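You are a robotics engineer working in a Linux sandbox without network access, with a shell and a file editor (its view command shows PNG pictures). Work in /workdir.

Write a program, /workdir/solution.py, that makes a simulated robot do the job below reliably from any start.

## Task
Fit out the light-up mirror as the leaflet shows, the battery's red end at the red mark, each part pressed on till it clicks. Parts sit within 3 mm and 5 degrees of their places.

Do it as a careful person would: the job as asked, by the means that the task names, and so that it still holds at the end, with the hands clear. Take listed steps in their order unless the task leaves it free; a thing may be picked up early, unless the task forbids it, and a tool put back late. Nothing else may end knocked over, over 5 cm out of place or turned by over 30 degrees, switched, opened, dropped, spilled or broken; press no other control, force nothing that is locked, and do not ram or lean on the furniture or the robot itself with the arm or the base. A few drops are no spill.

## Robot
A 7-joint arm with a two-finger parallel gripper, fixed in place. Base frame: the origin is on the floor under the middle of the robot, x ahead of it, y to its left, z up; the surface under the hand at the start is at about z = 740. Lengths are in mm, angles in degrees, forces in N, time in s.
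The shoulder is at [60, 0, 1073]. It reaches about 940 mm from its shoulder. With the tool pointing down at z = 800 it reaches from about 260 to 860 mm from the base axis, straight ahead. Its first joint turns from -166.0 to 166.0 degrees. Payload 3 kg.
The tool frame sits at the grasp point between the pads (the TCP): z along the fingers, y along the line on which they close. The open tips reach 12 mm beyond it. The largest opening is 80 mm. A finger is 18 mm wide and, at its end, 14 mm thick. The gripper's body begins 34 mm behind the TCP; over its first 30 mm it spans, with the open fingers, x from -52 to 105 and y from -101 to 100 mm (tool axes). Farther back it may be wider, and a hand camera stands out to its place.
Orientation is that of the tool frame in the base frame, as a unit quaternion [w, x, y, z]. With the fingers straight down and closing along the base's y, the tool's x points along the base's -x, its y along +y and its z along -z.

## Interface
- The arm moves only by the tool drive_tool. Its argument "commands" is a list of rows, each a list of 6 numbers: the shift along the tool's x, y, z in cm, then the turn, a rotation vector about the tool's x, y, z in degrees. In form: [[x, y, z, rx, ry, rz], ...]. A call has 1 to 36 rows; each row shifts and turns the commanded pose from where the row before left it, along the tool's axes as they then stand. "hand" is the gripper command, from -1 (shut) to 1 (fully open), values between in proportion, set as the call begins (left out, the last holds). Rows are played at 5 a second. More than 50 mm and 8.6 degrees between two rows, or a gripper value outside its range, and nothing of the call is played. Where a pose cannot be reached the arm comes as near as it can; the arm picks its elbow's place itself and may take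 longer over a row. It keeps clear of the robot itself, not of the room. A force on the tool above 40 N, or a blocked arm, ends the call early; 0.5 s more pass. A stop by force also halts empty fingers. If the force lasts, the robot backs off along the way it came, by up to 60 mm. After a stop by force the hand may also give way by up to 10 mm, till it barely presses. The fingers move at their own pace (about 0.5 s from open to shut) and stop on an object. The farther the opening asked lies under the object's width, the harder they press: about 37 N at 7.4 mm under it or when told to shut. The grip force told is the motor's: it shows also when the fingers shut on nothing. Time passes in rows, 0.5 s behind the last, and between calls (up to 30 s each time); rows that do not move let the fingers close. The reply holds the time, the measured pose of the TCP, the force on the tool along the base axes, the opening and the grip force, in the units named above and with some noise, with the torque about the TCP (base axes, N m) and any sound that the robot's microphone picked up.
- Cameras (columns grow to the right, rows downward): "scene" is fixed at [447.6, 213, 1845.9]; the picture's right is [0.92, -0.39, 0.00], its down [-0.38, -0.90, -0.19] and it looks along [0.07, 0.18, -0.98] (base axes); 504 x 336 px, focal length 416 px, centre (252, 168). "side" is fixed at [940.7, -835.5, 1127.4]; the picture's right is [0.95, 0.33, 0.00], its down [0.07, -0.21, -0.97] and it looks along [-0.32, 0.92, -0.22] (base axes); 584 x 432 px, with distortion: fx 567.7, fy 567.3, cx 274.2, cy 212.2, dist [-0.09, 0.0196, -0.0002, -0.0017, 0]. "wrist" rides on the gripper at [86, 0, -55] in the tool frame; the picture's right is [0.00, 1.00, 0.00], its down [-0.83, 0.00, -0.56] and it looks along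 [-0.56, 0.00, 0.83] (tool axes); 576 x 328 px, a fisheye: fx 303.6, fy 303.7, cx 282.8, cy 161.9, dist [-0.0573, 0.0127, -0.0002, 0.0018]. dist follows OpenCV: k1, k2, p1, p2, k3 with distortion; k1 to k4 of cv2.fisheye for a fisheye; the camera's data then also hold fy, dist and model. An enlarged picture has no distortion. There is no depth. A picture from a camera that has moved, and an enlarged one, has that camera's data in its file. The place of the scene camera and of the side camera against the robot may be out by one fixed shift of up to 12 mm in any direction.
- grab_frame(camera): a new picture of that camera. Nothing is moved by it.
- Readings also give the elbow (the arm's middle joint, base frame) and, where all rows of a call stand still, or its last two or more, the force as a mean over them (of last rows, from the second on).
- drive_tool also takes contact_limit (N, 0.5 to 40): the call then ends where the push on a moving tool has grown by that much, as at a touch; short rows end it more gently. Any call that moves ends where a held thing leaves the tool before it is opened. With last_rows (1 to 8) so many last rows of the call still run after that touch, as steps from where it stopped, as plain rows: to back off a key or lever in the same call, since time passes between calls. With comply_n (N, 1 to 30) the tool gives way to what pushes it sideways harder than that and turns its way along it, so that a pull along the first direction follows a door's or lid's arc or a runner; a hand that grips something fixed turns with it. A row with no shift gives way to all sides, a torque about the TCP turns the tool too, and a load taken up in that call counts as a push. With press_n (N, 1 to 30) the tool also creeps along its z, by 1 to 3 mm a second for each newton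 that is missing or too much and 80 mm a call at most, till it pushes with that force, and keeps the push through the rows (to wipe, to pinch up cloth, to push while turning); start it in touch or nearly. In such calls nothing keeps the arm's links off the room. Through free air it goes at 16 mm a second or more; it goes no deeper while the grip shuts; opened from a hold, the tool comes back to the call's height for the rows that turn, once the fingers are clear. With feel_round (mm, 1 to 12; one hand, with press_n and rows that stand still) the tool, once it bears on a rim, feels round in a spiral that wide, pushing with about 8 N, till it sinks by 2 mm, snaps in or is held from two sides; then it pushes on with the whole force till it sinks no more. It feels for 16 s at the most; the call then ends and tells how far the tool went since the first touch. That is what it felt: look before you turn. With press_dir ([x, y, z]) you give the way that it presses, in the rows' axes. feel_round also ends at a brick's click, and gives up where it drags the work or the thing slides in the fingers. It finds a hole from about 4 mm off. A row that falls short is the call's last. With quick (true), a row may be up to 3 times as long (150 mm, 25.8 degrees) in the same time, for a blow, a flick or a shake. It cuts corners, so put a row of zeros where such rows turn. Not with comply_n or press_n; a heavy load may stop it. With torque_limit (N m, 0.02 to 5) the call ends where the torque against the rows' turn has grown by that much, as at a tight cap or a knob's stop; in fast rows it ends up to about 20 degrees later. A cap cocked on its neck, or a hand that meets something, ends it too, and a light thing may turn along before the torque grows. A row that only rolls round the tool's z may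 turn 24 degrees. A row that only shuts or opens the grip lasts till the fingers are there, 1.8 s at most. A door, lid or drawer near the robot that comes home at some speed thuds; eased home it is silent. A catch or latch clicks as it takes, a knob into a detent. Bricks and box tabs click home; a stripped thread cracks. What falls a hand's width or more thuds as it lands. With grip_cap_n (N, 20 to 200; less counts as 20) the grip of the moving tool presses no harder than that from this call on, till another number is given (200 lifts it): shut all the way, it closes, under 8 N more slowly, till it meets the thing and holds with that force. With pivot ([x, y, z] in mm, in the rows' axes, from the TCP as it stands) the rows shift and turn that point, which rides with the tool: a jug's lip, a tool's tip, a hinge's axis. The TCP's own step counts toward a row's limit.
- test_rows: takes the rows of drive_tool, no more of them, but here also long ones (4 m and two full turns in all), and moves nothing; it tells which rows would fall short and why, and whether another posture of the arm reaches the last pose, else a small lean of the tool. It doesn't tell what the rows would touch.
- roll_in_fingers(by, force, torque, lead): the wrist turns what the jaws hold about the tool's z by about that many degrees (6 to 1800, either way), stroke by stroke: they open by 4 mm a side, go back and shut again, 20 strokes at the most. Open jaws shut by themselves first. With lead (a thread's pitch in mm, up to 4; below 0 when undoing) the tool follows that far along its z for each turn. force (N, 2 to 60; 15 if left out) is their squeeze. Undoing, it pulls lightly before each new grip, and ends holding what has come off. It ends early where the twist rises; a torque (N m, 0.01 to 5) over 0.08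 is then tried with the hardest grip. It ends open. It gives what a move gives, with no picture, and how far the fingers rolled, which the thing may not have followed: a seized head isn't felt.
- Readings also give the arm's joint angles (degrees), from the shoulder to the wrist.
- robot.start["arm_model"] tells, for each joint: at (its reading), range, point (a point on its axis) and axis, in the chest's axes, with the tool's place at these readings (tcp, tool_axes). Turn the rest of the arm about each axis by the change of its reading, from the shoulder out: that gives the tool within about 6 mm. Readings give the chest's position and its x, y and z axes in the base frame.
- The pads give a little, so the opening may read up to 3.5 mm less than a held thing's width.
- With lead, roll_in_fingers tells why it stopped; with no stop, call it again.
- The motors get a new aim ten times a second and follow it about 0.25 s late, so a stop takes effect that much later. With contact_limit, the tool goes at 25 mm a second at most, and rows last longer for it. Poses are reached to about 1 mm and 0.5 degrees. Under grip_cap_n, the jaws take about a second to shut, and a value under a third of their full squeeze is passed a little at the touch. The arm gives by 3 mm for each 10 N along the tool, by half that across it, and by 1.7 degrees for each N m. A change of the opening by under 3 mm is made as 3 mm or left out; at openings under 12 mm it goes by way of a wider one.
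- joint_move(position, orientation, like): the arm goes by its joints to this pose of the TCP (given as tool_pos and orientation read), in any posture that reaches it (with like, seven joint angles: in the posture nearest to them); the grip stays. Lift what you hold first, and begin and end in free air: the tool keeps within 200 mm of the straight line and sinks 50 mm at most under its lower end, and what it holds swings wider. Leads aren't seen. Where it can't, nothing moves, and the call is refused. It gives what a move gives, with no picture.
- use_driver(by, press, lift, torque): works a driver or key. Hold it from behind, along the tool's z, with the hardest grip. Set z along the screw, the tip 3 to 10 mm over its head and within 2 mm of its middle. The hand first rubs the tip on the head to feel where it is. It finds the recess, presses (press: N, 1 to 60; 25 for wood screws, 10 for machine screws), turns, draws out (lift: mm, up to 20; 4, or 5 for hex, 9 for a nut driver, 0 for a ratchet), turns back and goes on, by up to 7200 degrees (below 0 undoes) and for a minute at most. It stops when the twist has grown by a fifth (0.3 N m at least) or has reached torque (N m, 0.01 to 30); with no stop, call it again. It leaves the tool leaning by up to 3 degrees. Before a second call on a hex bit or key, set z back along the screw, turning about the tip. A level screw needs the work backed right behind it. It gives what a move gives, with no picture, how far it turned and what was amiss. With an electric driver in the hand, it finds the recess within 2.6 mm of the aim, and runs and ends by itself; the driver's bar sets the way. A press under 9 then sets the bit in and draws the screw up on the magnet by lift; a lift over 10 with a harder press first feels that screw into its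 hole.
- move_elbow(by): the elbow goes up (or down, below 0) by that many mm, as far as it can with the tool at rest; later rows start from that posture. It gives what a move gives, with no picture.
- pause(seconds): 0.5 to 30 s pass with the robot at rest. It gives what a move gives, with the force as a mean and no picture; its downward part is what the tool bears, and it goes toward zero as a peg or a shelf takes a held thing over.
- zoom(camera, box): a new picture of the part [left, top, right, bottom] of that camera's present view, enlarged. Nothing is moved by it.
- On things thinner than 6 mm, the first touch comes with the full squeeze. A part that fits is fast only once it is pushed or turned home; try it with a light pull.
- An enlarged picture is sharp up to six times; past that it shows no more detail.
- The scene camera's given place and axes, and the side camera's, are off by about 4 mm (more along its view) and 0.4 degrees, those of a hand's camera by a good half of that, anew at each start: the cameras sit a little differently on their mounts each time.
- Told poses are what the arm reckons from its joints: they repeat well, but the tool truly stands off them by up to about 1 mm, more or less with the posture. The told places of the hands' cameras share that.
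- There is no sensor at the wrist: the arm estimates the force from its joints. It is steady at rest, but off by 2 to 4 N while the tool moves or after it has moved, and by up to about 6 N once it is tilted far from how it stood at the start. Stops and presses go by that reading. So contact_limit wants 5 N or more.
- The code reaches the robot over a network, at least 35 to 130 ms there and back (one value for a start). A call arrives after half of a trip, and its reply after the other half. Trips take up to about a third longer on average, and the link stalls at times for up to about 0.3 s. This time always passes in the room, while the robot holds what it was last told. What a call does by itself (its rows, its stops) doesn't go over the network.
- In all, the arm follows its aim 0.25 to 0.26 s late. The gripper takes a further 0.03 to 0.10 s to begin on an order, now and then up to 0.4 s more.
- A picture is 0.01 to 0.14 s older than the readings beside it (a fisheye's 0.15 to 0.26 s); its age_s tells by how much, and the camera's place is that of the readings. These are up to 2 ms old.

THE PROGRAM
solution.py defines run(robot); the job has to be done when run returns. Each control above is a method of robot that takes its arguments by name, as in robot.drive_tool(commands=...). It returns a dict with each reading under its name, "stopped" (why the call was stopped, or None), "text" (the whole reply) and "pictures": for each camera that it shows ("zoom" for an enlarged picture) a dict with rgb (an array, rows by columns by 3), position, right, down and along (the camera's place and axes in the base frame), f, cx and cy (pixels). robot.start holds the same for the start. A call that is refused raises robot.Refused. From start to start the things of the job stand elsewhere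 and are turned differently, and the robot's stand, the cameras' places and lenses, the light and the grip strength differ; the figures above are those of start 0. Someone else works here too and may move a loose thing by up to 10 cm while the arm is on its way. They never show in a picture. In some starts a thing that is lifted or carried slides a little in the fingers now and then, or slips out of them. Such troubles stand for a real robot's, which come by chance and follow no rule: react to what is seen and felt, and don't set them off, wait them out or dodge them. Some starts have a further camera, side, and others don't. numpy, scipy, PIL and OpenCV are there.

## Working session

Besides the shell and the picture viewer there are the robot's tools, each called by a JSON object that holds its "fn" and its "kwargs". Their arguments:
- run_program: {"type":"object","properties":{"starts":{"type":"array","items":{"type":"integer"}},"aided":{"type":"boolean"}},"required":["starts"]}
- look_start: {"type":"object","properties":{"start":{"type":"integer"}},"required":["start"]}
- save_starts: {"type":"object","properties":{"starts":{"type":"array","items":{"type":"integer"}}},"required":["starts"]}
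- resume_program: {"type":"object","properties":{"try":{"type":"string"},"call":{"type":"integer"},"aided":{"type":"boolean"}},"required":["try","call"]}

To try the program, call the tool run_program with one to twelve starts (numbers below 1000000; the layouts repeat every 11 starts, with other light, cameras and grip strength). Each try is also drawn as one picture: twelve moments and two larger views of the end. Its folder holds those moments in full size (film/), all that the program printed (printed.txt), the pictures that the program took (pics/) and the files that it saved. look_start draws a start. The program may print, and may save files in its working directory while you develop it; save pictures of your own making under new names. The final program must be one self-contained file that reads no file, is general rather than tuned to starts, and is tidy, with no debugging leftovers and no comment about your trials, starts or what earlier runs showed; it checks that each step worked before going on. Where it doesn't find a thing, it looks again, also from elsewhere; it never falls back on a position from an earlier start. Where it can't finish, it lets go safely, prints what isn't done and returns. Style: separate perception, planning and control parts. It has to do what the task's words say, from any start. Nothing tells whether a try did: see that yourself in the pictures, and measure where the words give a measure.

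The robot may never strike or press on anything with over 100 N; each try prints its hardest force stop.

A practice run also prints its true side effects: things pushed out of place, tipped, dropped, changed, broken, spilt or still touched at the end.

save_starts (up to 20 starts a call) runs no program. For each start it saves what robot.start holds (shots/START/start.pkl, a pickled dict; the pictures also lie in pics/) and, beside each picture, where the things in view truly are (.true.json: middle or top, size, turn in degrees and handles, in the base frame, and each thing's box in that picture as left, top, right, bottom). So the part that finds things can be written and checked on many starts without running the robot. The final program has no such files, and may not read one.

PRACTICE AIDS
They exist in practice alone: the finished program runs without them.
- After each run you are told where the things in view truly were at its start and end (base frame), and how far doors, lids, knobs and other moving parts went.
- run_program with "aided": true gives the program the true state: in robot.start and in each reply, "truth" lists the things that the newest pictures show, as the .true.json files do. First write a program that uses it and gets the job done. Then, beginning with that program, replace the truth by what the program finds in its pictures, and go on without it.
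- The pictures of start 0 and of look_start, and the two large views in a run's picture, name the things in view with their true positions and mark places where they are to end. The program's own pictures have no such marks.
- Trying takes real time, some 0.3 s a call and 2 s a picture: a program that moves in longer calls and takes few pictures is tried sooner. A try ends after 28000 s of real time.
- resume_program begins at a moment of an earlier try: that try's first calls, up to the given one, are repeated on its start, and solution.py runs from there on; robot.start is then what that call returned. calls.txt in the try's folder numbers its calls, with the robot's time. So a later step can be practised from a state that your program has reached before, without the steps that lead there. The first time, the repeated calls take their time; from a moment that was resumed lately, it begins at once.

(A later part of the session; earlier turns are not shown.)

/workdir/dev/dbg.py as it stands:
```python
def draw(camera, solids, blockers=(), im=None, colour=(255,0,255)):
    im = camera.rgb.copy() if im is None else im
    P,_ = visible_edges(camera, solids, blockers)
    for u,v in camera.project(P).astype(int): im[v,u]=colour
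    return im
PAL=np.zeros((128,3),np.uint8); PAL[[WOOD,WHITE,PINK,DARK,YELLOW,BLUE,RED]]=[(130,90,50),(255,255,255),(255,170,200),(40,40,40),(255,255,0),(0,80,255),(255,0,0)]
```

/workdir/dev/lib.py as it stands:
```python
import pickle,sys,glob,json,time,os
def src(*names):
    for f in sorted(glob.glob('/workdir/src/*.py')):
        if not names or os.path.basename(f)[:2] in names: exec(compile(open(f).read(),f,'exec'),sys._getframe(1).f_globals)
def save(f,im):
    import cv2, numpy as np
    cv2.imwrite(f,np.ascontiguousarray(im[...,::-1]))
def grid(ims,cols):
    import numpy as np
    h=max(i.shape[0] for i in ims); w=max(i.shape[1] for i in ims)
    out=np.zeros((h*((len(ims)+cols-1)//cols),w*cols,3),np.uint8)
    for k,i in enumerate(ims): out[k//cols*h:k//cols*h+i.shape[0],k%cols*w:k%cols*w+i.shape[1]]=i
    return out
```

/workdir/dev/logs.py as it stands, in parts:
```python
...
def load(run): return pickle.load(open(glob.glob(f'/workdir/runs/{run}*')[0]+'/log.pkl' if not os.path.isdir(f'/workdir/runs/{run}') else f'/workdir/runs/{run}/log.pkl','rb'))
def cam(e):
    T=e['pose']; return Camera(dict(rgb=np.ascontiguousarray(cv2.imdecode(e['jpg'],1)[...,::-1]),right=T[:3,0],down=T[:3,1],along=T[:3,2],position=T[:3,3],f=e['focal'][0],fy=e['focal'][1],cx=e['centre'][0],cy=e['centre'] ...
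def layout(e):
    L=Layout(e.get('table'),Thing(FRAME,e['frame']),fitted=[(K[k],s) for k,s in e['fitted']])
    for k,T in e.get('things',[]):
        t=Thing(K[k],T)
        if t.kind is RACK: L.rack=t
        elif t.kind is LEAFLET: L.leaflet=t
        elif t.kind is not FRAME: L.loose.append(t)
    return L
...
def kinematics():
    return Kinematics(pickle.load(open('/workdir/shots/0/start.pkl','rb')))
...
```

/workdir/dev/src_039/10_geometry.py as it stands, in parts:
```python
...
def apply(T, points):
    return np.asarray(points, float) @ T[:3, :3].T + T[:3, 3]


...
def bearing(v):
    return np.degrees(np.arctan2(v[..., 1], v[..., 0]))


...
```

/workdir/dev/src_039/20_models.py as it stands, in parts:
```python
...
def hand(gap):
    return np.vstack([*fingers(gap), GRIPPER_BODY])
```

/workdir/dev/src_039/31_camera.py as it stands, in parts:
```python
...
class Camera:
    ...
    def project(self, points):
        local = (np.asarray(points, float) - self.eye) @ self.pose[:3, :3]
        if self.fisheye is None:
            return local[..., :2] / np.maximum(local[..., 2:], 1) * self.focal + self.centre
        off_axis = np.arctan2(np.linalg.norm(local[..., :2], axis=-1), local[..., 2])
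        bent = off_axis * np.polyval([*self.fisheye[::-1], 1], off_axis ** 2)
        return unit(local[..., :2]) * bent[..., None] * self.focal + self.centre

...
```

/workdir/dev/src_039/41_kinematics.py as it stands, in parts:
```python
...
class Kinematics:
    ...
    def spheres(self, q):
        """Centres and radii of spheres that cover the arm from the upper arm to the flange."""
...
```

```bash
cd /workdir && cut -c1-190 runs/047_start608/printed.txt | sed -n 1,60p
```

```text
  #0 survey True [8, 8, 1, 1, 1, 1] odd [('globe', 1)] [425.8, 285.4, 753.0]
  #1 marks True
  #2 marks True
  #3 marks True
  #4 marks True
  #5 marks True
  mount [2.16, -0.47, -0.18] [0.06, 0.22, -0.04] frame [416.6, 291.7, 753.0] -33.86 misfit 0.27
  scene [-7.3, 8.9, 11.1] [0.0, 0.0, 0.4]
  #6 survey True [8, 8, 1, 1, 1, 1] odd [('globe', 1)] [416.6, 291.7, 753.0]
  #7 examine lamp 0 [583.0, 409.3] moved [0.0, -0.0, 0.0] 0 q0.91
t40 pick lamp [583.0, 409.0] pitch -0 gap 29 cost 3.1 -> [247.0, 652.0]
   gap 14.6 35.2
  #8 examine lamp 0 [250.6, 648.0] moved [0.9, -1.8, 0.0] 1 q0.99
t68 pick lamp [251.0, 648.0] pitch -50 gap 29 cost 1.4 -> (-116, -46, 38.0)
   gap 14.6 34.8
  #9 frame [-0.0, 0.5, -0.0] [0.0, 0.0, 0.0] q0.91
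  #10 held [-0.2, 0.1, -0.7] [0.0, 0.2, 0.0] q0.99
     {'contact_limit': 8} [0.2, -0.5, 14.1] F [-0.8, 3.4, 0.2] gap 14.6  
     {'contact_limit': 7} [0.1, 0.5, 1.2] F [0.3, 3.5, 1.7] gap 14.6  stop
     {'contact_limit': 31.0} [0.5, 0.0, -1.8] F [1.3, 3.4, -0.1] gap 14.6 snap stop
  INJECT low drop lamp [303.0, 320.0, 793.0] (-116, -46, 38.0)
lamp: the part slipped out
     {'contact_limit': 7} [237.8, 656.0, 801.1] F [-1.7, 2.7, -7.4] gap 14.1  stop
     {'contact_limit': 9} [237.7, 655.9, 801.1] F [-2.2, 2.7, -6.5] gap 14.1  stop
     {'contact_limit': 12} [238.0, 656.1, 801.1] F [-1.9, 1.0, -6.6] gap 14.1  stop
  #11 survey True [7, 8, 1, 1, 1, 1] odd [] [315.9, 551.9, 753.0]
  #12 frame [-0.3, 0.4, 0.0] [0.0, 0.0, 0.0] q0.95
  #13 sits [0.1, 0.1, 0.2] q0.99
  POKE
     {'contact_limit': 7} [242.5, 653.1, 808.3] F [-0.3, 1.6, 0.4] gap 0.0  stop
     {'contact_limit': 34.0} [242.1, 653.8, 808.2] F [-0.3, 0.4, 4.4] gap 0.0  stop
  #14 examine lamp 0 [652.4, 358.5] moved [-0.3, -0.2, 0.0] 2 q0.97
t147 pick lamp [652.0, 358.0] pitch -50 gap 29 cost 3.7 -> (-116, 100, 38.0)
   gap 14.7 34.7
  #15 frame [0.4, 0.5, -0.3] [0.0, 0.0, -0.0] q0.92
  #16 held [-0.1, 0.1, -0.1] [-0.0, -0.0, -0.0] q0.97
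     {'contact_limit': 8} [-0.3, 0.4, 14.1] F [-1.9, 1.1, -0.7] gap 14.7  
     {'contact_limit': 7} [0.1, 0.4, 1.1] F [-3.0, 2.3, 3.9] gap 14.7  
     {'contact_limit': 30.1} [-0.2, 0.2, -1.3] F [-9.5, -7.5, 30.1] gap 14.8 snap 
  #17 examine lamp 0 [611.2, 143.0] moved [-0.8, 0.3, 0.0] 0 q0.92
t192 pick lamp [611.0, 143.0] pitch -15 gap 29 cost 3.3 -> [552.0, 203.0]
   gap 14.7 35.3
  #18 examine lamp 0 [552.4, 198.9] moved [2.8, -1.2, 0.0] 0 q0.98
t220 pick lamp [552.0, 199.0] pitch -50 gap 29 cost 1.5 -> (-39, 100, 38.0)
   gap 14.6 35.3
  INJECT drop lamp [551.0, 317.0, 837.0]
lamp: the part slipped out
  #19 survey True [5, 8, 1, 1, 1, 1] odd [] [315.9, 551.9, 753.0]
  #20 frame [-0.4, 0.1, 0.0] [0.0, 0.0, 0.0] q0.91
  #21 sits [5.5, -1.1, 12.7] q0.20
  #22 examine lamp 0 [569.6, 82.1] moved [-0.1, 0.2, 0.0] 4 q1.00
t266 pick lamp [570.0, 82.0] pitch -50 gap 29 cost 1.6 -> (-39, 100, 38.0)
   gap 14.7 35.4
  INJECT frame [-67.8, -17.4, 0.0] -12
  ELBOW 80 rose 75 tool [-0.1, 0.1, 0.2] [3.0, 56.0, 56.0, 117.0, -13.0, 17.0, -70.0] [35.0, 36.0, 26.0, 113.0, 53.0, 28.0, -115.0] 
  #23 frame [-4.9, 0.3, 0.8] [0.0, 0.0, -0.1] q0.25
lamp: the frame is not where it was
  #24 survey True [6, 8, 1, 1, 1, 1] odd [] [316.0, 552.0, 753.0]
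  #25 frame [-0.3, 0.2, 0.1] [0.0, 0.0, 0.0] q0.90
  #26 sits [6.0, -2.5, 10.5] q0.26
```

```bash
cd /workdir && grep -n -A6 "SWEEP" runs/047_start608/printed.txt | cut -c1-230 | sed -n 1,50p; cat dev/ev.sh; cat dev/logs.py | head -40
```

```text
147:  SWEEP 829.5
148-  #56 examine lamp 1 [569.1, 407.8] moved [-0.2, -0.2, 0.0] 0 q0.87
149-t887 pick lamp [569.0, 408.0] pitch -50 gap 29 cost 10.9 -> [500.0, 248.0]
150-   gap 14.8 34.7
151-  #57 examine lamp 0 [497.5, 264.1] moved [-1.9, 13.5, 0.0] 161 q0.26
152-lamp: the part is not where it was seen
153-  #58 survey True [0, 8, 1, 1, 1, 1] odd [] [316.0, 552.0, 753.0]
--
156:  SWEEP 942.4
157-  #61 examine lamp 0 [532.3, 465.4] moved [0.2, 0.6, 0.0] 2 q0.18
158-lamp: the part is not where it was seen
159-  #62 examine lamp 0 [281.7, 513.2] moved [12.5, -14.2, 0.0] 8 q0.27
160-lamp: the part is not where it was seen
161-     {} [-225.3, 640.7, 980.0] F [0.6, -0.4, -0.7] gap 79.7  stopped in row 9: the arm was blocked; the commanded pose is now the measured one
162-lamp: a move ended early: stopped in row 9: the arm was blocked; the commanded pose is now the measured one
--
166:  SWEEP 1083.6
167-  #66 examine lamp 1 [499.8, 270.5] moved [9.7, 6.6, 6.1] 90 q0.80
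168-  #67 examine lamp 1 [499.8, 270.4] moved [0.0, -0.1, 0.0] 0 q0.87
169-t1151 pick lamp [500.0, 270.0] pitch -50 gap 29 cost 9.8 -> [550.0, 98.0]
170-   gap 14.7 35.2
171-  #68 examine lamp 0 [551.1, 99.8] moved [0.4, -0.1, 0.0] 0 q0.99
172-t1184 pick lamp [551.0, 100.0] pitch -50 gap 29 cost 1.4 -> (116, 27, 38.0)
--
275:  SWEEP 1989.1
276-  INJECT noroute
277-  UNTWIST 2037.5 [38.1, -14.7, 5.7, 136.2, -30.1, 68.9, -63.2] [428.0, 237.9, 1069.7] -> [38.0, -15.0, 6.0, 114.0, 0.0, 85.0, -63.0]
278-      2039.0 [40.3, -15.0, 3.9, 114.1, -0.6, 84.9, -62.7] [392.6, 322.5, 1207.1] None
279-  UNTWIST 2039.0 [40.3, -15.0, 3.9, 114.1, -0.6, 84.9, -62.7] [392.6, 322.5, 1207.1] -> [44.0, -15.0, 0.0, 115.0, 0.0, 80.0, -45.0]
280-      2040.2 [42.5, -15.1, 1.2, 115.2, 0.2, 79.8, -45.2] [404.9, 331.1, 1207.0] None
281-globe: no way to take it was found
--
288:  SWEEP 2102.7
289-globe: no way to take it was found
290-  INJECT noroute
291-  UNTWIST 2183.9 [95.2, 47.7, 15.9, 47.0, -29.1, 111.4, -36.2] [-18.2, 673.5, 1070.1] -> [95.0, -15.0, 16.0, 112.0, 0.0, 85.0, -36.0]
292-     {} [-229.0, 645.9, 979.1] F [0.7, -0.3, -1.3] gap 79.9  stopped in row 8: the force on the tool passed its limit at 40 N (the readings are from after the stop); the commanded pose is now the measured one
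293-globe: a move ended early: stopped in row 8: the force on the tool passed its limit at 40 N (the readings are from after the stop); the commanded pose is now the measured one
294-  #111 survey True [0, 0, 1, 1, 1, 1] odd [] [316.7, 552.9, 753.0]
--
297:  SWEEP 2210.6
298-globe: no way to take it was found
299-     {} [-222.6, 640.2, 978.4] F [-0.5, 0.2, -1.1] gap 79.9  stopped in row 9: the arm was blocked; the commanded pose is now the measured one
300-globe: a move ended early: stopped in row 9: the arm was blocked; the commanded pose is now the measured one
301-  #114 survey True [0, 0, 1, 1, 1, 1] odd [] [316.7, 552.9, 753.0]
302-  #115 survey True [0, 0, 1, 1, 1, 1] odd [] [316.7, 552.9, 753.0]
303-  #116 survey True [0, 0, 1, 1, 1, 1] odd [] [316.7, 552.9, 753.0]
304:  SWEEP 2318.1
305-globe: no way to take it was found
306-globe: no way to take it was found
#!/bin/bash
# setbacks with the line before
for d in "$@"; do echo "== $d"; grep -E -B${B:-1} '^(lamp|globe|battery|cover|button|knob|Stopped|Traceback|Not)|POKE' $d/printed.txt | grep -v '^--' | cut -c1-${W:-170} | head -${N:-24}; done
from lib import *; src('10','20','31','32','33','34','41','42'); exec(open('/workdir/dev/dbg.py').read())
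K={k.name:k for k in [*PARTS,FRAME,RACK,LEAFLET]}
def load(run): return pickle.load(open(glob.glob(f'/workdir/runs/{run}*')[0]+'/log.pkl' if not os.path.isdir(f'/workdir/runs/{run}') else f'/workdir/runs/{run}/log.pkl','rb'))
def cam(e):
    T=e['pose']; return Camera(dict(rgb=np.ascontiguousarray(cv2.imdecode(e['jpg'],1)[...,::-1]),right=T[:3,0],down=T[:3,1],along=T[:3,2],position=T[:3,3],f=e['focal'][0],fy=e['focal'][1],cx=e['centre'][0],cy=e['centre'][1]))
def layout(e):
    L=Layout(e.get('table'),Thing(FRAME,e['frame']),fitted=[(K[k],s) for k,s in e['fitted']])
    for k,T in e.get('things',[]):
        t=Thing(K[k],T)
        if t.kind is RACK: L.rack=t
        elif t.kind is LEAFLET: L.leaflet=t
        elif t.kind is not FRAME: L.loose.append(t)
    return L
def fb(e): return [apply(e['tool'],f) for f in fingers(e['gap'])]
def picture(e,i=''):
    c=cam(e); im=c.rgb.copy(); G=(0,255,0)
    if e['tag']=='survey':
        L=layout(e)
        for k,T in e['things']: draw(c,solids_of(Thing(K[k],T),L.on_frame()),im=im,colour=G)
    elif e['tag']=='frame': draw(c,solids_of(Thing(FRAME,e['found']),layout(e).on_frame()),e['blockers'],im,G)
    elif e['tag']=='marks': draw(c,solids_of(Thing(FRAME,e['frame'])),e['blockers'],im,G)
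    elif 'found' in e: draw(c,[(K[e['kind']].shape,e['found'])],fb(e),im,G)
    cv2.putText(im,f"{i} {e['tag']} {e.get('q',0):.2f}",(5,20),0,.7,(255,0,255),2)
    return im
def kinematics():
    return Kinematics(pickle.load(open('/workdir/shots/0/start.pkl','rb')))
if __name__=='__main__':
    g=load(sys.argv[1]); ims=[picture(g[int(i)],i) for i in sys.argv[2:]]
    save('/workdir/m1.png',grid(ims,min(3,len(ims))))
```

```bash
cd /workdir && cat src/33_survey.py
```

```text
def filled(mask):
    return ndimage.binary_fill_holes(mask)


def opened(mask, size):
    return cv2.morphologyEx(mask.astype(np.uint8), cv2.MORPH_OPEN, np.ones((size, size))) > 0


def widened(mask, size):
    return cv2.dilate(mask.astype(np.uint8), np.ones((2 * int(size) + 1,) * 2)) > 0


def find_table(camera):
    """Points all over the table, which is the hull of the large warm-coloured areas."""
    red, _, blue = np.moveaxis(np.log(camera.tone + 8), -1, 0)
    warm = cv2.threshold(np.clip((red - blue) * 250, 0, 255).astype(np.uint8), 0, 1, cv2.THRESH_OTSU)[1]
    labels, _ = ndimage.label(opened(warm, 5))
    areas = np.bincount(labels.ravel(), minlength=2)[1:]
    wood = np.isin(labels, 1 + np.flatnonzero(areas >= 0.25 * areas.max()))
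    top = cv2.fillConvexPoly(np.zeros_like(warm), cv2.convexHull(cv2.findNonZero(wood.astype(np.uint8))), 1)
    return camera.hit(np.argwhere(top[::3, ::3])[:, ::-1] * 3 + 0.5, TABLE_TOP)


class View:
    """A picture of the table from above, sorted into colour classes by comparison with the wood."""

    def __init__(self, camera, table, blockers=()):
        self.camera = camera
        self.scale = camera.scale_at(camera.hit(camera.size / 2, TABLE_TOP))
        self.table = self.cover(table).astype(np.uint8)
        self.clear = self.table > 0
        for cloud in blockers:
            self.clear &= ~self.cover(cloud)
        red, green, blue = np.moveaxis(np.log(camera.tone + 8), -1, 0)
        wood = np.abs(red - blue - np.percentile((red - blue)[self.clear], 80)) < 0.2
        u, v, light = (band - np.median(band[wood & self.clear]) for band in (red - green, green - blue, green))
        self.redness, self.warmth = u - 0.55 * v, u + v
        self.classes = np.select(
            [self.redness > 0.25, (v - 1.8 * u > 0.22) & (v > -0.12), u + v < -0.85, u + v > -0.29,
             (camera.tone[..., :2] > 235).all(-1), light > 0.28],
            [RED, YELLOW, BLUE, WOOD, GLARE, WHITE], DARK).astype(np.uint8)

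    def cover(self, points):
        """The pixels that a convex cloud of points covers."""
        mask, points = np.zeros(self.camera.size[::-1], np.uint8), points[self.camera.depth(points) > 20]
        return (cv2.fillConvexPoly(mask, silhouette(self.camera, points), 1) if len(points) else mask) > 0

    def at(self, points, image=None):
        """The classes seen at points, or another image's values; 0 outside the picture."""
        image = self.classes if image is None else image
        pixels = np.floor(self.camera.project(points)).astype(int)
        inside = pixels.clip(0, self.camera.size - 1)
        return image[inside[..., 1], inside[..., 0]] * (inside == pixels).all(-1)

    def learn_frame(self, frame):
        """Sets the tints of the frame and its glass apart from white and dark, so that parts on them stand out."""
        area = self.cover(frame.hull)
        pale, dark = area & (self.classes == WHITE), area & (self.classes == DARK)
        if pale.any():
            redness, warmth = (cv2.GaussianBlur(tint, (0, 0), 1.5) for tint in (self.redness, self.warmth))
            self.classes[pale & (redness > np.median(redness[pale]) - 0.035)] = PINK
            self.classes[dark & (warmth > np.median(warmth[pale]) + 0.015)] = PINK

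    def patches(self, kind, allowed):
        """Pixels at the middles of patches that have the kind's colour and breadth."""
        mask = cv2.morphologyEx((self.classes & kind.colour > 0).astype(np.uint8), cv2.MORPH_CLOSE, np.ones((3, 3)))
        mask = (filled(mask & self.table) if kind.breadth[1] > 20 else mask) & allowed
        coarse = max(1, int(kind.breadth[0] * self.scale / 5))
        radius = cv2.distanceTransform(np.pad(mask[::coarse, ::coarse], 1).astype(np.uint8), cv2.DIST_L2, 5)
        radius = radius[1:-1, 1:-1] * coarse / self.scale
        spread = kind.breadth[0] * self.scale / coarse
        smooth = cv2.GaussianBlur(radius, (0, 0), spread)
        peaks = (smooth == ndimage.maximum_filter(smooth, 2 * int(spread) + 3))
        return np.argwhere(peaks & (radius > kind.breadth[0]) & (radius < kind.breadth[1]))[:, ::-1] * coarse + 0.5

    def likeness(self, thing, shifts):
        """How well the colours in and round the thing match it, for each of the shifts."""
        shape, camera = thing.kind.shape, self.camera
        facing = (unit(apply(inverse(thing.pose), camera.eye) - shape.points) * shape.normals).sum(1)
        area = np.cumsum(shape.areas * facing.clip(0) * (facing > 0.25) * (shape.paints != ANY))
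        chosen = np.searchsorted(area, (np.arange(151) + 0.5) / 151 * area[-1])
        seen = self.at(apply(thing.pose, shape.points[chosen]) + shifts[:, None])
        inside = np.where(seen == 0, 0.7, seen & shape.paints[chosen] > 0).mean(1)
        outline = camera.project(apply(thing.pose, shape.hull[::len(shape.hull) // 150 + 1]))
        outline = outline[ConvexHull(outline).vertices]
        outline = np.vstack([outline, outline[:1]])
        length = np.r_[0, np.cumsum(np.linalg.norm(np.diff(outline, axis=0), axis=1))]
        ring = np.stack([np.interp(np.linspace(0, length[-1], 60), length, line) for line in outline.T], 1)
        ring += unit(ring - ring.mean(0)) * self.scale * (2 + 0.04 * thing.kind.size.max())
        ring = camera.hit(ring, thing.middle[2]) + shifts[:, None]
        spill = (self.at(ring) & thing.kind.colour > 0) & (self.at(ring, self.table) > 0)
        return inside - 0.6 * spill.mean(1)

    def match(self, kind, rest, spot, yaws):
        """The best likeness of the kind lying near the spot, and the thing that gives it."""
        reach, swing = 0.35 * kind.size.max(), 180 / len(yaws)
        for _ in range(3):
            shifts = lattice(*[np.linspace(-reach, reach, 7)] * 2, [0])
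            scores = np.array([self.likeness(Thing(kind, flat(*spot, yaw) @ rest), shifts) for yaw in yaws])
            row, column = np.unravel_index(scores.argmax(), scores.shape)
            spot, yaw = spot + shifts[column], yaws[row]
            yaws = yaw + swing * np.linspace(-1, 1, 5) if len(yaws) > 1 else yaws
            reach, swing = reach / 3, swing / 2
        return scores.max(), Thing(kind, flat(*spot, yaw) @ rest)

    def candidates(self, kind, allowed, surface=lambda pixel: TABLE_TOP):
        """Where the kind seems to lie, likeliest first."""
        found = []
        for pixel in self.patches(kind, allowed):
            for rest in kind.rests[:kind.usual]:
                floor = surface(pixel)
                spot = np.r_[self.camera.hit(pixel, floor + apply(rest, kind.middle)[2])[:2], floor]
                period = 180 if len(kind.spins) in (2, 4) else 360
                yaws = [0] if Thing(kind, rest).stands_round else np.arange(0, period, period / 16)
                found.append(self.match(kind, rest, spot, yaws))
        return sorted(found, key=lambda entry: -entry[0])


def find_frame(view, fitted):
    """The frame, told from its likenesses and turned the right way by its edges; else None."""
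    tried = []
    for _, rough in view.candidates(FRAME, view.clear)[:3]:
        for spin in FRAME.spins:
            tried.append(locate(view.camera, Thing(FRAME, rough.pose @ turn(Z, spin)), 24, 8, fitted=fitted, rounds=4))
    frame, quality = likeliest(tried)
    return frame if quality > 0.45 else None


def find_rack(view, allowed):
    for likeness, rough in view.candidates(RACK, allowed)[:1]:
        if likeness > 0.7:
            return locate(view.camera, rough, 8, 5)[0]
    return None


def find_leaflet(view, allowed):
    """The leaning sheet whose foot, laid along a side of the largest pale patch, covers it best."""
    labels, count = ndimage.label(opened(filled((view.classes != WOOD) & allowed), int(50 * view.scale)))
    if not count:
        return None
    patch = labels == 1 + np.argmax(ndimage.sum(view.classes == WHITE, labels, range(1, count + 1)))
    outline = cv2.convexHull(cv2.findNonZero(patch.astype(np.uint8)))
    corners = view.camera.hit(cv2.approxPolyDP(outline, 8 * view.scale, True)[:, 0], TABLE_TOP)
    tried = []
    for a, b in zip(corners, np.roll(corners, 1, axis=0)):
        yaw = bearing(b - a) + 180 * (np.cross(b - a, corners.mean(0) - a)[2] < 0)
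        for along in np.linspace(-0.5, 0.5, 5) * (LEAFLET.size[0] - np.linalg.norm(b - a)):
            sheet = Thing(LEAFLET, flat(*(a + b) / 2, yaw) @ shift(along, 0, 0) @ LEAFLET.rests[0])
            sheet.pose = shift(*sheet.middle - apply(sheet.pose, [0, -LEAFLET.size[1] / 2, 0])) @ sheet.pose
            sheet.pose[2, 3] = TABLE_TOP + LEAFLET.rests[0][2, 3]
            covered = view.cover(sheet.hull) & allowed
            tried.append((sheet, (covered & patch).sum() / (covered | patch).sum()))
    sheet, share = likeliest(tried)
    return locate(view.camera, sheet, 30, 6, rounds=4)[0] if share > 0.55 else None


def floor_under(point, platforms):
    """The height of the frame, its glass or the rack if the point is over one of them, else the table's."""
    return max((T[2, 3] + shape.hull[:, 2].max() for thing in platforms for shape, T in solids_of(thing)
                if isinstance(shape, Block) and (np.abs(apply(inverse(T), point)) < shape.hull.max(0))[:2].all()),
               default=TABLE_TOP)


def reversed_part(part):
    """The part turned end for end about its widest place."""
    centre = shift(*apply(part.pose, Z * part.kind.waist))
    return Thing(part.kind, centre @ turn(Z, 180) @ inverse(centre) @ part.pose)


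def either_way(camera, part, reach, swing, blockers=(), rounds=3):
    """Like locate, but a round part that lies on its side may also point the other way."""
    tried = [locate(camera, part, reach, swing, blockers, rounds=rounds)]
    if part.kind.round and not part.stands_round:
        other, quality = locate(camera, reversed_part(tried[0][0]), 3, 15, blockers, rounds=rounds)
        tried.append((other, quality - 0.04))
    return likeliest(tried)


def find_parts(view, wanted, allowed, platforms, refuted=()):
    """The loose parts in view, at most as many of each kind as are wanted.

    Refuted parts are earlier sightings that a closer look did not bear out.
    """
    def surface(pixel):
        return floor_under(view.camera.hit(pixel, TABLE_TOP + DECK + 10), platforms)

    tried = []
    for kind in PARTS:
        for likeness, rough in view.candidates(kind, allowed, surface) if wanted[kind] else ():
            if likeness > 0.55 and np.linalg.norm(rough.middle[:2]) < REACH:
                part, quality = either_way(view.camera, rough, 3, 12, rounds=2)
                doubt = sum(other.kind is kind and overlap(part, other) for other in refuted)
                tried.append((likeness + 0.7 * quality + 0.2 * (part.rest == 0) - 0.25 * min(doubt, 2), part))
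    parts = []
    for score, part in sorted(tried, key=lambda entry: -entry[0]):
        more = sum(other.kind is part.kind for other in parts) < wanted[part.kind]
        if score > 1.05 and more and not any(overlap(part, other) for other in parts):
            parts.append(part)
    return parts


def find_clutter(view, allowed):
    """Points over whatever else stands on the table; what is broad or runs off it counts as tall."""
    labels, _ = ndimage.label(opened((view.classes != WOOD) & allowed, int(9 * view.scale) + 1))
    at_the_edge = widened(view.table == 0, 20 * view.scale) & opened(labels > 0, int(22 * view.scale))
    broad = np.isin(labels, labels[at_the_edge | opened(labels > 0, int(45 * view.scale))])
    pixels = np.argwhere(labels[::2, ::2]) * 2
    points = view.camera.hit(pixels[:, ::-1], TABLE_TOP)
    return points + np.where(broad[tuple(pixels.T)], TALL, 45)[:, None] * Z


def sight_parts(view, layout, refuted):
    """The loose parts that a view shows; the frame and the rack are searched for those still missing."""
    platforms = [thing for thing in (layout.frame, layout.rack) if thing]
    view.learn_frame(layout.frame)
    allowed = view.clear & ~view.cover(layout.leaflet.hull) if layout.leaflet else view.clear
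    raised_area = np.any([view.cover(thing.hull) for thing in platforms], 0)
    wanted = {kind: len(layout.empty_seats(kind)) for kind in PARTS}
    for shape, T in FITTINGS + layout.on_frame():
        allowed = allowed & ~view.cover(apply(layout.frame.pose @ T, shape.hull))
    parts = find_parts(view, wanted, allowed & ~raised_area, platforms, refuted)
    for part in parts:
        wanted[part.kind] -= 1
    more = find_parts(view, wanted, allowed & widened(raised_area, 40 * view.scale), platforms, refuted)
    return parts + [part for part in more if not any(overlap(part, other) for other in parts)]


def read_layout(view, layout, refuted):
    """Brings the layout up to date with a view of the whole table; False if it shows no frame."""
    frame = find_frame(view, layout.on_frame())
    if frame is None:
        return False
    if layout.frame is None or np.abs(frame.hull - layout.frame.hull).max() > 3:
        layout.frame = frame
    allowed = view.clear & ~view.cover(frame.hull)
    layout.leaflet = find_leaflet(view, allowed) or layout.leaflet
    layout.rack = find_rack(view, allowed) or layout.rack
    layout.loose = sight_parts(view, layout, refuted)
    for thing in (layout.leaflet, layout.rack, *layout.loose, *(layout.seated(*entry) for entry in layout.fitted)):
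        allowed = allowed & ~view.cover(thing.hull) if thing else allowed
    layout.clutter = find_clutter(view, ~widened(~allowed, 3 * view.scale))
    return True
```

```bash
cd /workdir/dev && cat > t22.py <<'E'
from logs import *
ims=[]
for run in ['047_start%d'%s for s in range(600,611)]:
    g=load(run); e=[x for x in g if x['tag']=='survey'][1]; c=cam(e); im=c.rgb.copy()
    L=layout(e)
    h=L.table[ConvexHull(L.table[:,:2]).vertices]
    cv2.polylines(im,[np.rint(c.project(h)).astype(np.int32)],True,(0,255,0),2)
    print(run, np.round(L.table.min(0)[:2]), np.round(L.table.max(0)[:2]))
    cv2.putText(im,run[-3:],(10,60),0,2,(255,0,255),3)
    ims.append(cv2.resize(im,None,fx=.4,fy=.4,interpolation=cv2.INTER_AREA))
save('/workdir/m1.png',grid(ims,3))
E
python t22.py; ls ../runs/047_start608/ ../runs/047_start608/film | head -40
```

```text
047_start600 [-148. -327.] [1348. 1208.]
047_start601 [ 369. -662.] [1237.  654.]
047_start602 [-249. -111.] [1245. 1388.]
047_start603 [ 320. -800.] [1189.  611.]
047_start604 [-139. -227.] [1254. 1219.]
047_start605 [-148. -119.] [1347. 1170.]
047_start606 [-152. -153.] [1215. 1095.]
047_start607 [-142. -115.] [1326. 1272.]
047_start608 [-175. -316.] [1152.  970.]
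047_start609 [-259. -213.] [1149.  953.]
047_start610 [-218. -281.] [1195. 1291.]
../runs/047_start608/:
calls.txt
film
film.png
log.pkl
pics
printed.txt
solution.py

../runs/047_start608/film:
00_0s.png
01_165s.png
02_389s.png
03_820s.png
04_1146s.png
05_1714s.png
06_1989s.png
07_2211s.png
08_2426s.png
09_2631s.png
10_2732s.png
11_2846s.png
```

View /workdir/m1.png

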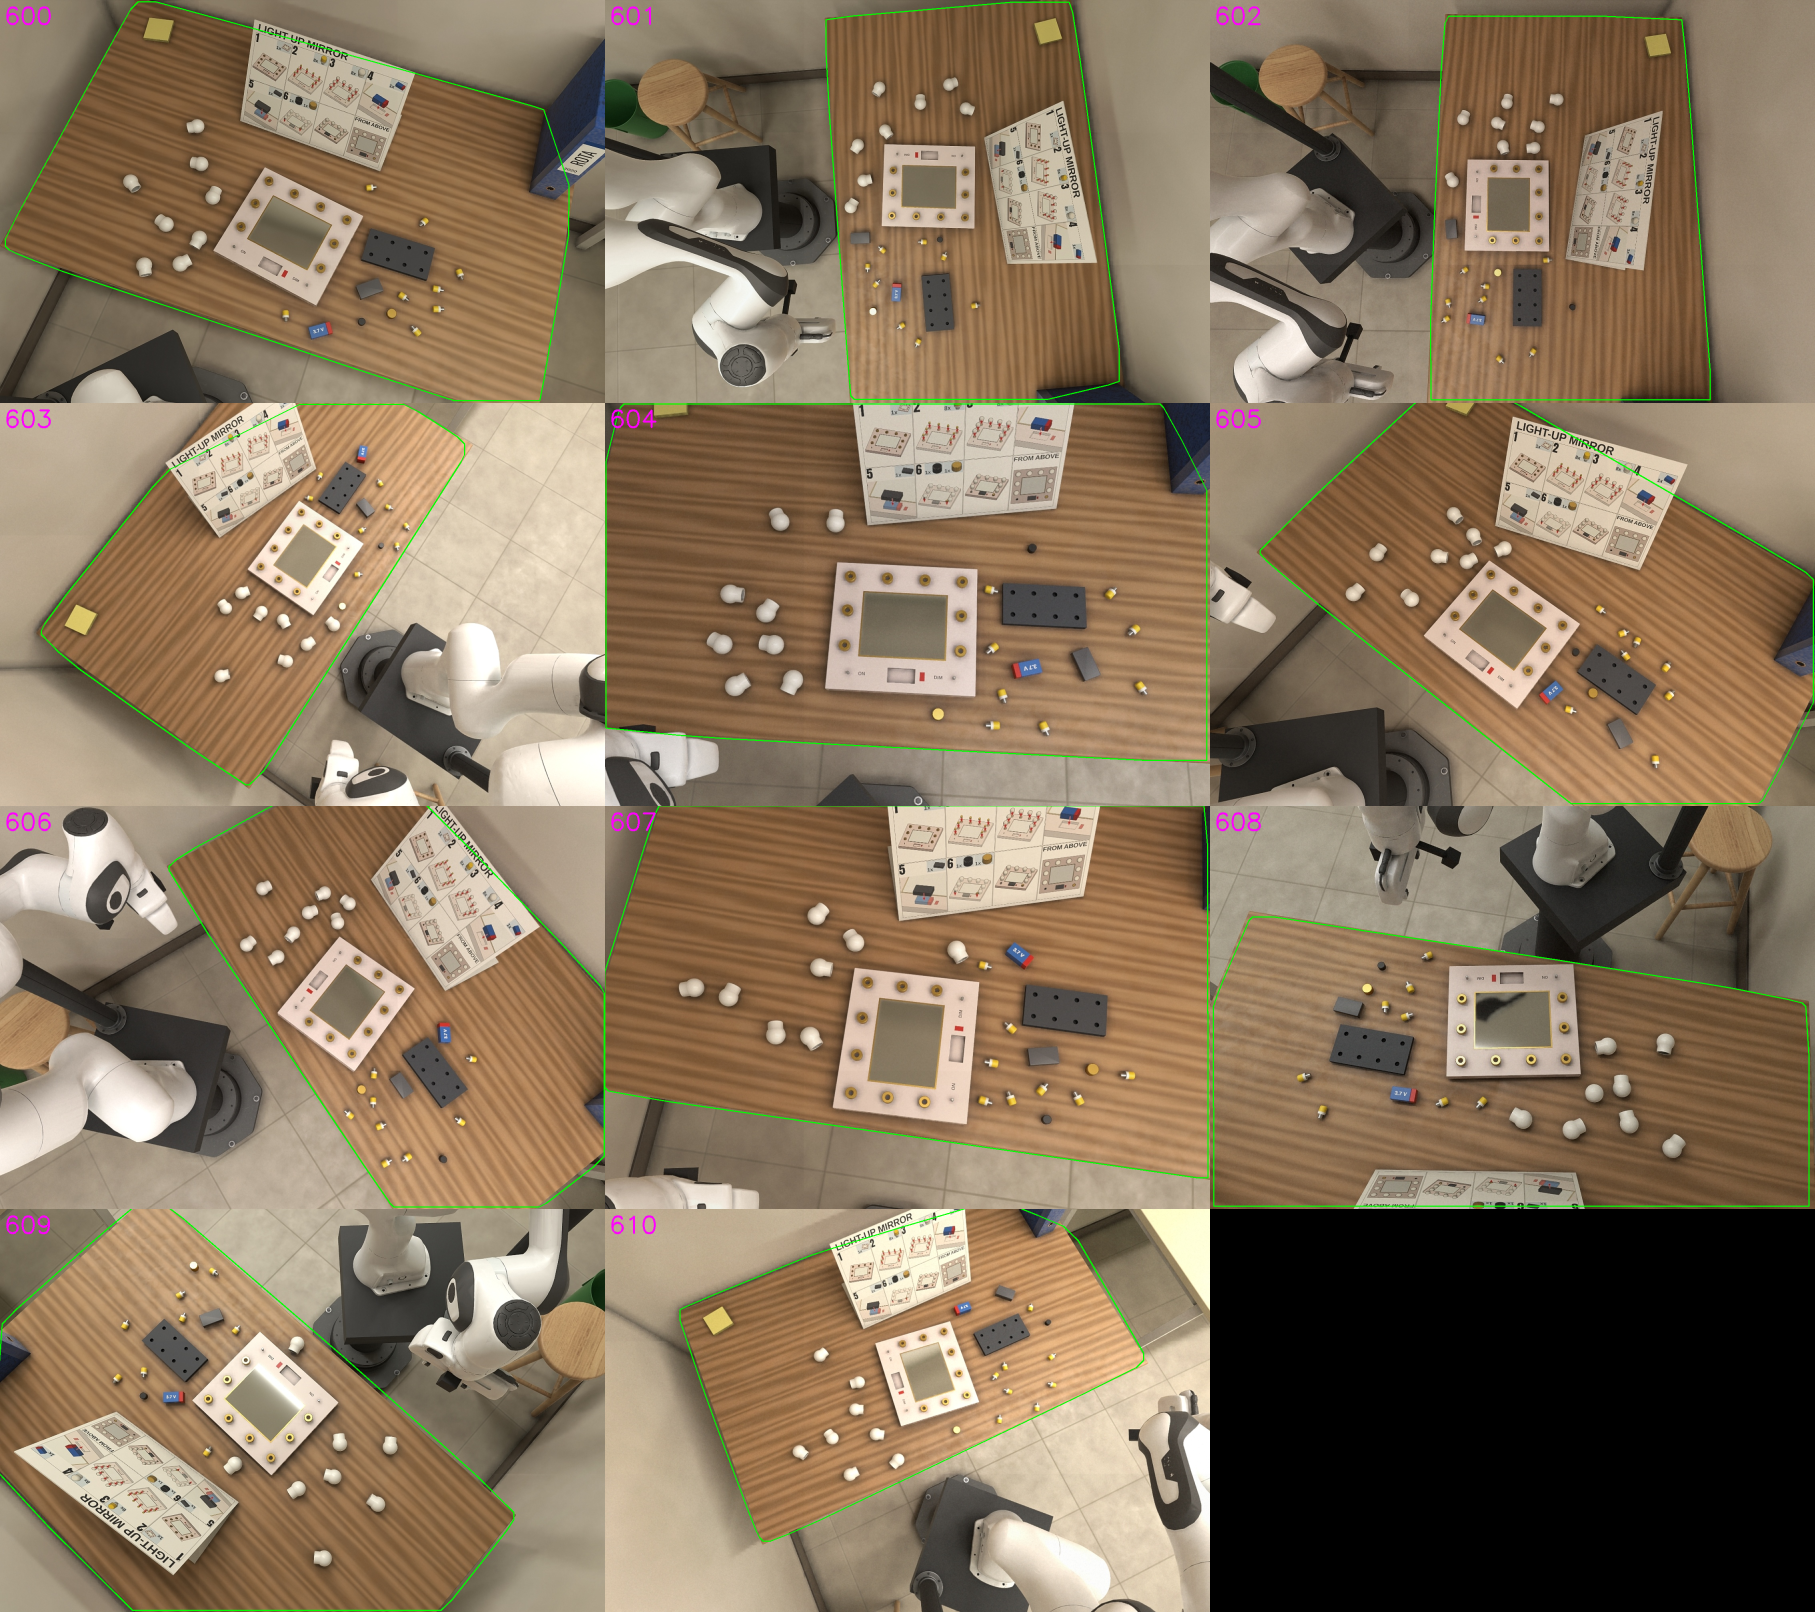

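```bash
cd /workdir && cat src/41_kinematics.py; cat src/10_geometry.py | sed -n 1,112p; grep -n -i "block\|passed its" runs/047_start608/calls.txt | cut -c1-300 | head; sed -n 1,5p runs/047_start608/calls.txt | cut -c1-400
```

```text
# ======================================================================================
# Planning
# ======================================================================================


class Kinematics:
    """The arm's model; every method works on a batch of postures or poses."""

    def __init__(self, start):
        model, axes = start["arm_model"], np.array(start["chest axes"])
        chest = np.array(start["chest position"])
        self.zero, self.limits = np.radians(model["at"]), np.radians(model["range"])
        self.points = chest + np.array(model["point"]) @ axes
        self.axes = unit(np.array(model["axis"]) @ axes)
        tool_axes = Rotation.from_matrix((np.array(model["tool_axes"]) @ axes).T).as_matrix()
        self.tool = pose(tool_axes, chest + np.array(model["tcp"]) @ axes)
        self.skew = np.array([np.cross(np.eye(3), axis) for axis in self.axes])
        self.shoulder = self.points[0]

    def azimuth(self, points):
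        return bearing(points - self.shoulder)

    def radius(self, points):
        return np.linalg.norm((points - self.shoulder)[..., :2], axis=-1)

    def forward(self, q):
        """The tool's axes and place, and a point on each joint's axis with its direction."""
        R, t = np.tile(np.eye(3), (len(q), 1, 1)), np.zeros((len(q), 3))
        points, axes = np.empty((2, len(q), 7, 3))
        for j, K in enumerate(self.skew):
            points[:, j], axes[:, j] = R @ self.points[j] + t, R @ self.axes[j]
            change = (q[:, j] - self.zero[j])[:, None, None]
            R = R @ (np.eye(3) + np.sin(change) * K + (1 - np.cos(change)) * (K @ K))
            t = points[:, j] - R @ self.points[j]
        return R @ self.tool[:3, :3], R @ self.tool[:3, 3] + t, points, axes

    def refine(self, poses, q, steps):
        """Postures for the poses, from the guesses q, and whether they reach them."""
        low, high = self.limits.T
        for step in range(steps):
            R, p, points, axes = self.forward(q)
            twist = Rotation.from_matrix(poses[:, :3, :3] @ R.transpose(0, 2, 1)).as_rotvec()
            error = np.hstack([(poses[:, :3, 3] - p) / 300, twist])[..., None]
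            Jt = np.concatenate([np.cross(axes, p[:, None] - points) / 300, axes], 2)
            J = Jt.transpose(0, 2, 1)
            drift = -2 * ((2 * q - low - high) / (high - low)) ** 5
            drift[:, 2] -= 0.6 * q[:, 2]
            drift = drift[..., None] * (0.15 if step < steps - 6 else 0)
            dq = (Jt @ np.linalg.solve(J @ Jt + 5e-4 * np.eye(6), error - J @ drift) + drift)[..., 0]
            dq /= np.maximum(1, np.abs(dq).max(1, keepdims=True) / 0.35)
            q = np.clip(q + dq, low + 0.08, high - 0.08)
        return q, np.linalg.norm(error[..., 0], axis=1) < 0.004

    def strain(self, q):
        """How awkward postures are: near a limit, swivelled, or with a straight wrist or elbow."""
        room = np.degrees(np.minimum(q - self.limits[:, 0], self.limits[:, 1] - q))
        near = (np.clip(1 - room / 30, 0, 1) ** 2).sum(1)
        straight = np.clip(1 - np.degrees(q[:, [3, 5]]) / [45, 35], 0, None) ** 2
        return 4 * near + 3 * straight.sum(1) + 0.5 * q[:, 2] ** 2 + 0.25 * q[:, 4] ** 2

    def solve(self, poses):
        """The easiest posture for each pose and its strain, which is infinite out of reach."""
        poses = np.asarray(poses)
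        azimuth = self.azimuth(poses[:, :3, 3] - 200 * poses[:, :3, 2])
        roll = wrap(azimuth + 225 - yaw_of(poses)) - 45
        guess = np.tile([0, 0.3, 0, 1.9, 0, 1.0, 0], (len(poses), 1))
        guess[:, 0], guess[:, 6] = np.radians(azimuth), np.radians(roll)
        q, reached = self.refine(poses, guess, 30)
        return q, np.where(reached, self.strain(q), np.inf)

    def sag(self, q, tool):
        """How much lower the elbow is than in the easiest posture for the tool's pose."""
        elbows = self.forward(np.array([self.solve([tool])[0][0], q]))[2][:, 3]
        return elbows[0, 2] - elbows[1, 2]

    def regrouping(self, q):
        """Tool poses and postures that lead from a tangled posture to a plain one, high over the table.

        The upper arm leans a little and so can swing the elbow round.
        """
        base, _, twist, *_, roll = np.degrees(q)
        postures = np.radians([[base, -15, twist, 115 - abs(twist) / 6, 0, 85, roll],
                               [np.clip(wrap(base + twist), -120, 120), -15, 0, 115, 0, 80, -45]])
        return zip(map(pose, *self.forward(postures)[:2]), postures)

    def spheres(self, q):
        """Centres and radii of spheres that cover the arm from the upper arm to the flange."""
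        R, tcp, points, axes = self.forward(q)
        shoulder, elbow, wrist, side = points[:, 1], points[:, 3], points[:, 4], axes[:, 5]
        balls = [((shoulder + points[:, 2]) / 2, 95), (elbow, 120), (0.65 * elbow + 0.35 * wrist, 85),
                 (0.3 * elbow + 0.7 * wrist + 75 * side, 50), (wrist + 72 * side, 60),
                 (wrist - 12 * side, 60), (tcp - 240 * R[..., 2], 55), (tcp - 185 * R[..., 2], 52)]
        return np.stack([centre for centre, _ in balls], 1), np.array([r for _, r in balls], float)

    def links(self, q):
        """Convex clouds of points round the arm's links in one posture."""
        centres, radii = self.spheres(q[None])
        balls = centres[0][:, None] + 1.15 * radii[:, None, None] * unit(lattice(*[[-1, -0.4, 0.4, 1]] * 3))
        return [np.vstack(pair) for pair in zip(balls, balls[1:])]


"""Fits out the light-up mirror in the leaflet's order: lamps, globes, battery, cover, button, knob.

Sections: geometry, models of the things, perception, planning, control, and the job itself.
Lengths are in mm, angles in degrees (joint angles in radians), forces in N, poses are 4 x 4.
"""
from contextlib import suppress
from copy import copy
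from dataclasses import dataclass, field, replace
from functools import cache

import cv2
import numpy as np
from scipy import ndimage, optimize
from scipy.spatial import ConvexHull, QhullError
from scipy.spatial.transform import Rotation, Slerp

# ======================================================================================
# Geometry
# ======================================================================================

X, Y, Z = np.eye(3)


def unit(v):
    v = np.asarray(v, float)
    return v / np.maximum(np.linalg.norm(v, axis=-1, keepdims=True), 1e-12)


def wrap(angle):
    return (angle + 180) % 360 - 180


def pose(axes=np.eye(3), origin=(0, 0, 0)):
    T = np.eye(4)
    T[:3, :3], T[:3, 3] = axes, origin
    return T


def shift(*origin):
    return pose(origin=origin)


def turn(axis, angle):
    return pose(Rotation.from_rotvec(axis * np.radians(angle)).as_matrix())


def screw(x):
    """The pose of a shift x[:3] and a rotation vector x[3:]."""
    return pose(Rotation.from_rotvec(np.radians(x[3:])).as_matrix(), x[:3])


def flat(x, y, z, yaw=0.0):
    """A level pose."""
    c, s = np.cos(np.radians(yaw)), np.sin(np.radians(yaw))
    return np.array([[c, -s, 0, x], [s, c, 0, y], [0, 0, 1, z], [0, 0, 0, 1.0]])


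def inverse(T):
    return pose(T[:3, :3].T, -T[:3, :3].T @ T[:3, 3])


def apply(T, points):
    return np.asarray(points, float) @ T[:3, :3].T + T[:3, 3]


def raised(T, height):
    return shift(0, 0, height) @ T


def bearing(v):
    return np.degrees(np.arctan2(v[..., 1], v[..., 0]))


def heading(angle):
    angle = np.radians(angle)
    return np.stack([np.cos(angle), np.sin(angle), 0 * angle], -1)


def angle_between(A, B):
    return np.degrees(np.arccos(np.clip((np.trace(A[:3, :3].T @ B[:3, :3]) - 1) / 2, -1, 1)))


def tool_pose(origin, yaw, pitch=0.0, roll=0.0):
    """Fingers down; the camera's side faces yaw, pitch lowers that side, roll lowers one finger."""
    angles = np.stack(np.broadcast_arrays(yaw, pitch, roll + 180), -1)
    T = np.tile(np.eye(4), (*angles.shape[:-1], 1, 1))
    T[..., :3, :3], T[..., :3, 3] = Rotation.from_euler("ZYX", angles, degrees=True).as_matrix(), origin
    return T


def yaw_of(tool):
    return bearing(tool[..., :3, 0])


def pitch_of(tool):
    downward = np.linalg.norm(tool[..., 2, 1:3], axis=-1) * -np.sign(tool[..., 2, 2])
    return np.degrees(np.arctan2(-tool[..., 2, 0], downward))


def roll_of(tool):
    return np.degrees(np.arctan2(-tool[..., 2, 1], -tool[..., 2, 2]))


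def lattice(*axes):
    """Every combination of the axes' values, one in each row."""
    return np.stack(np.meshgrid(*axes, indexing="ij"), -1).reshape(-1, len(axes))


def spaced(low, high, step):
    return np.linspace(low, high, int(np.ceil(abs(high - low) / step)) + 1)


1 0.8 s drive_tool
2 3.4 s drive_tool
3 3.5 s grab_frame
4 3.6 s zoom
5 3.7 s zoom
```

```bash
cd /workdir/dev && cat > t23.py <<'E'
from logs import *
kin=kinematics()
def walls(L):
    hull=cv2.convexHull(L.table[:,:2].astype(np.float32))
    corners=cv2.approxPolyDP(hull,25,True)[:,0]
    eq=ConvexHull(corners).equations
    return eq, corners
for run in ['047_start%d'%s for s in range(600,611)]:
    g=load(run); e=[x for x in g if x['tag']=='survey'][1]
    L=layout(e); eq,c=walls(L)
    print(run, [(round(bearing(q[:2])),round(-q[2])) for q in eq])
    W=eq[eq[:,2]<0]
    worst=[]
    for i,x in enumerate(g):
        if 'q_arm' in x:
            P=apply(x['tool'],hand(80)); cen,r=kin.spheres(x['q_arm'][None])
            d=(P[:,:2]@W[:,:2].T+W[:,2]).max(0); d2=((cen[0][:,:2]@W[:,:2].T+W[:,2])+r[:,None]).max(0)
            m=np.maximum(d,d2)
            worst.append((round(m.max()),i,x['tag'],round(bearing(W[m.argmax(),:2]))))
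    print('   ',sorted(worst)[::-1][:4])
    if run.endswith('608'):
        print('   hit', np.round(W[:,:2]@[-225,641]+W[:,2]))
E
python t23.py
```

```text
047_start600 [(135, 539), (45, 1171), (-135, -327), (-117, -102), (-19, 1167), (-43, 859)]
    [(133, 41, 'examine', 135), (132, 49, 'examine', 135), (119, 86, 'examine', 135), (-30, 29, 'examine', -43)]
047_start601 [(90, 641), (-180, -381), (-96, 563), (0, 1223), (-81, 805)]
    [(153, 8, 'examine', -96), (152, 28, 'examine', -96), (150, 21, 'examine', -96), (150, 12, 'examine', -96)]
047_start602 [(-135, -386), (-44, 546), (135, 743), (45, 1227)]
    [(162, 8, 'examine', -44), (157, 42, 'examine', -44), (126, 46, 'examine', -44), (121, 51, 'examine', -44)]
047_start603 [(90, 588), (0, 1175), (-179, -342), (-93, 765), (-27, 1099), (-56, 1006)]
    [(-26, 16, 'examine', -93), (-28, 24, 'examine', -93), (-28, 12, 'examine', -93), (-28, 8, 'examine', -93)]
047_start604 [(48, 1106), (-135, -331), (147, 446), (132, 710), (-25, 988), (-51, 614)]
    [(152, 12, 'examine', 147), (149, 93, 'examine', 147), (139, 29, 'examine', -51), (139, 21, 'examine', -51)]
047_start605 [(45, 1236), (-136, -380), (-97, -14), (-22, 1103), (-46, 794), (136, 590), (82, 1202)]
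    [(76, 94, 'examine', 136), (75, 55, 'examine', 136), (75, 51, 'examine', 136), (-53, 133, 'examine', -46)]
047_start606 [(-135, -380), (138, 577), (102, 947), (1, 1213), (47, 1229), (-46, 785), (-78, 289)]
    [(216, 85, 'survey', -78), (78, 31, 'examine', -78), (74, 44, 'examine', 138), (73, 48, 'examine', 138)]
047_start607 [(-135, -428), (-45, 590), (53, 1187), (152, 476), (135, 710)]
    [(147, 8, 'examine', -45), (145, 47, 'examine', -45), (117, 80, 'examine', -45), (117, 55, 'examine', -45)]
047_start608 [(-135, -341), (134, 593), (55, 878), (-23, 956), (-46, 779)]
    [(50, 92, 'examine', 134), (19, 33, 'examine', -46), (14, 78, 'held', 55), (14, 77, 'frame', 55)]
   hit [   23.  -481. -1413. -1398.]
047_start609 [(-46, 700), (-135, -333), (-92, 187), (136, 693), (88, 951), (3, 1155), (46, 1188)]
    [(76, 19, 'examine', -92), (73, 43, 'examine', -46), (68, 27, 'examine', -46), (68, 14, 'examine', -46)]
047_start610 [(135, 651), (20, 1220), (-144, -245), (-134, -328), (-6, 1158), (-46, 732), (46, 1194), (39, 1172)]
    [(69, 14, 'examine', -46), (45, 43, 'examine', -46), (45, 28, 'examine', -46), (44, 36, 'examine', -46)]
```

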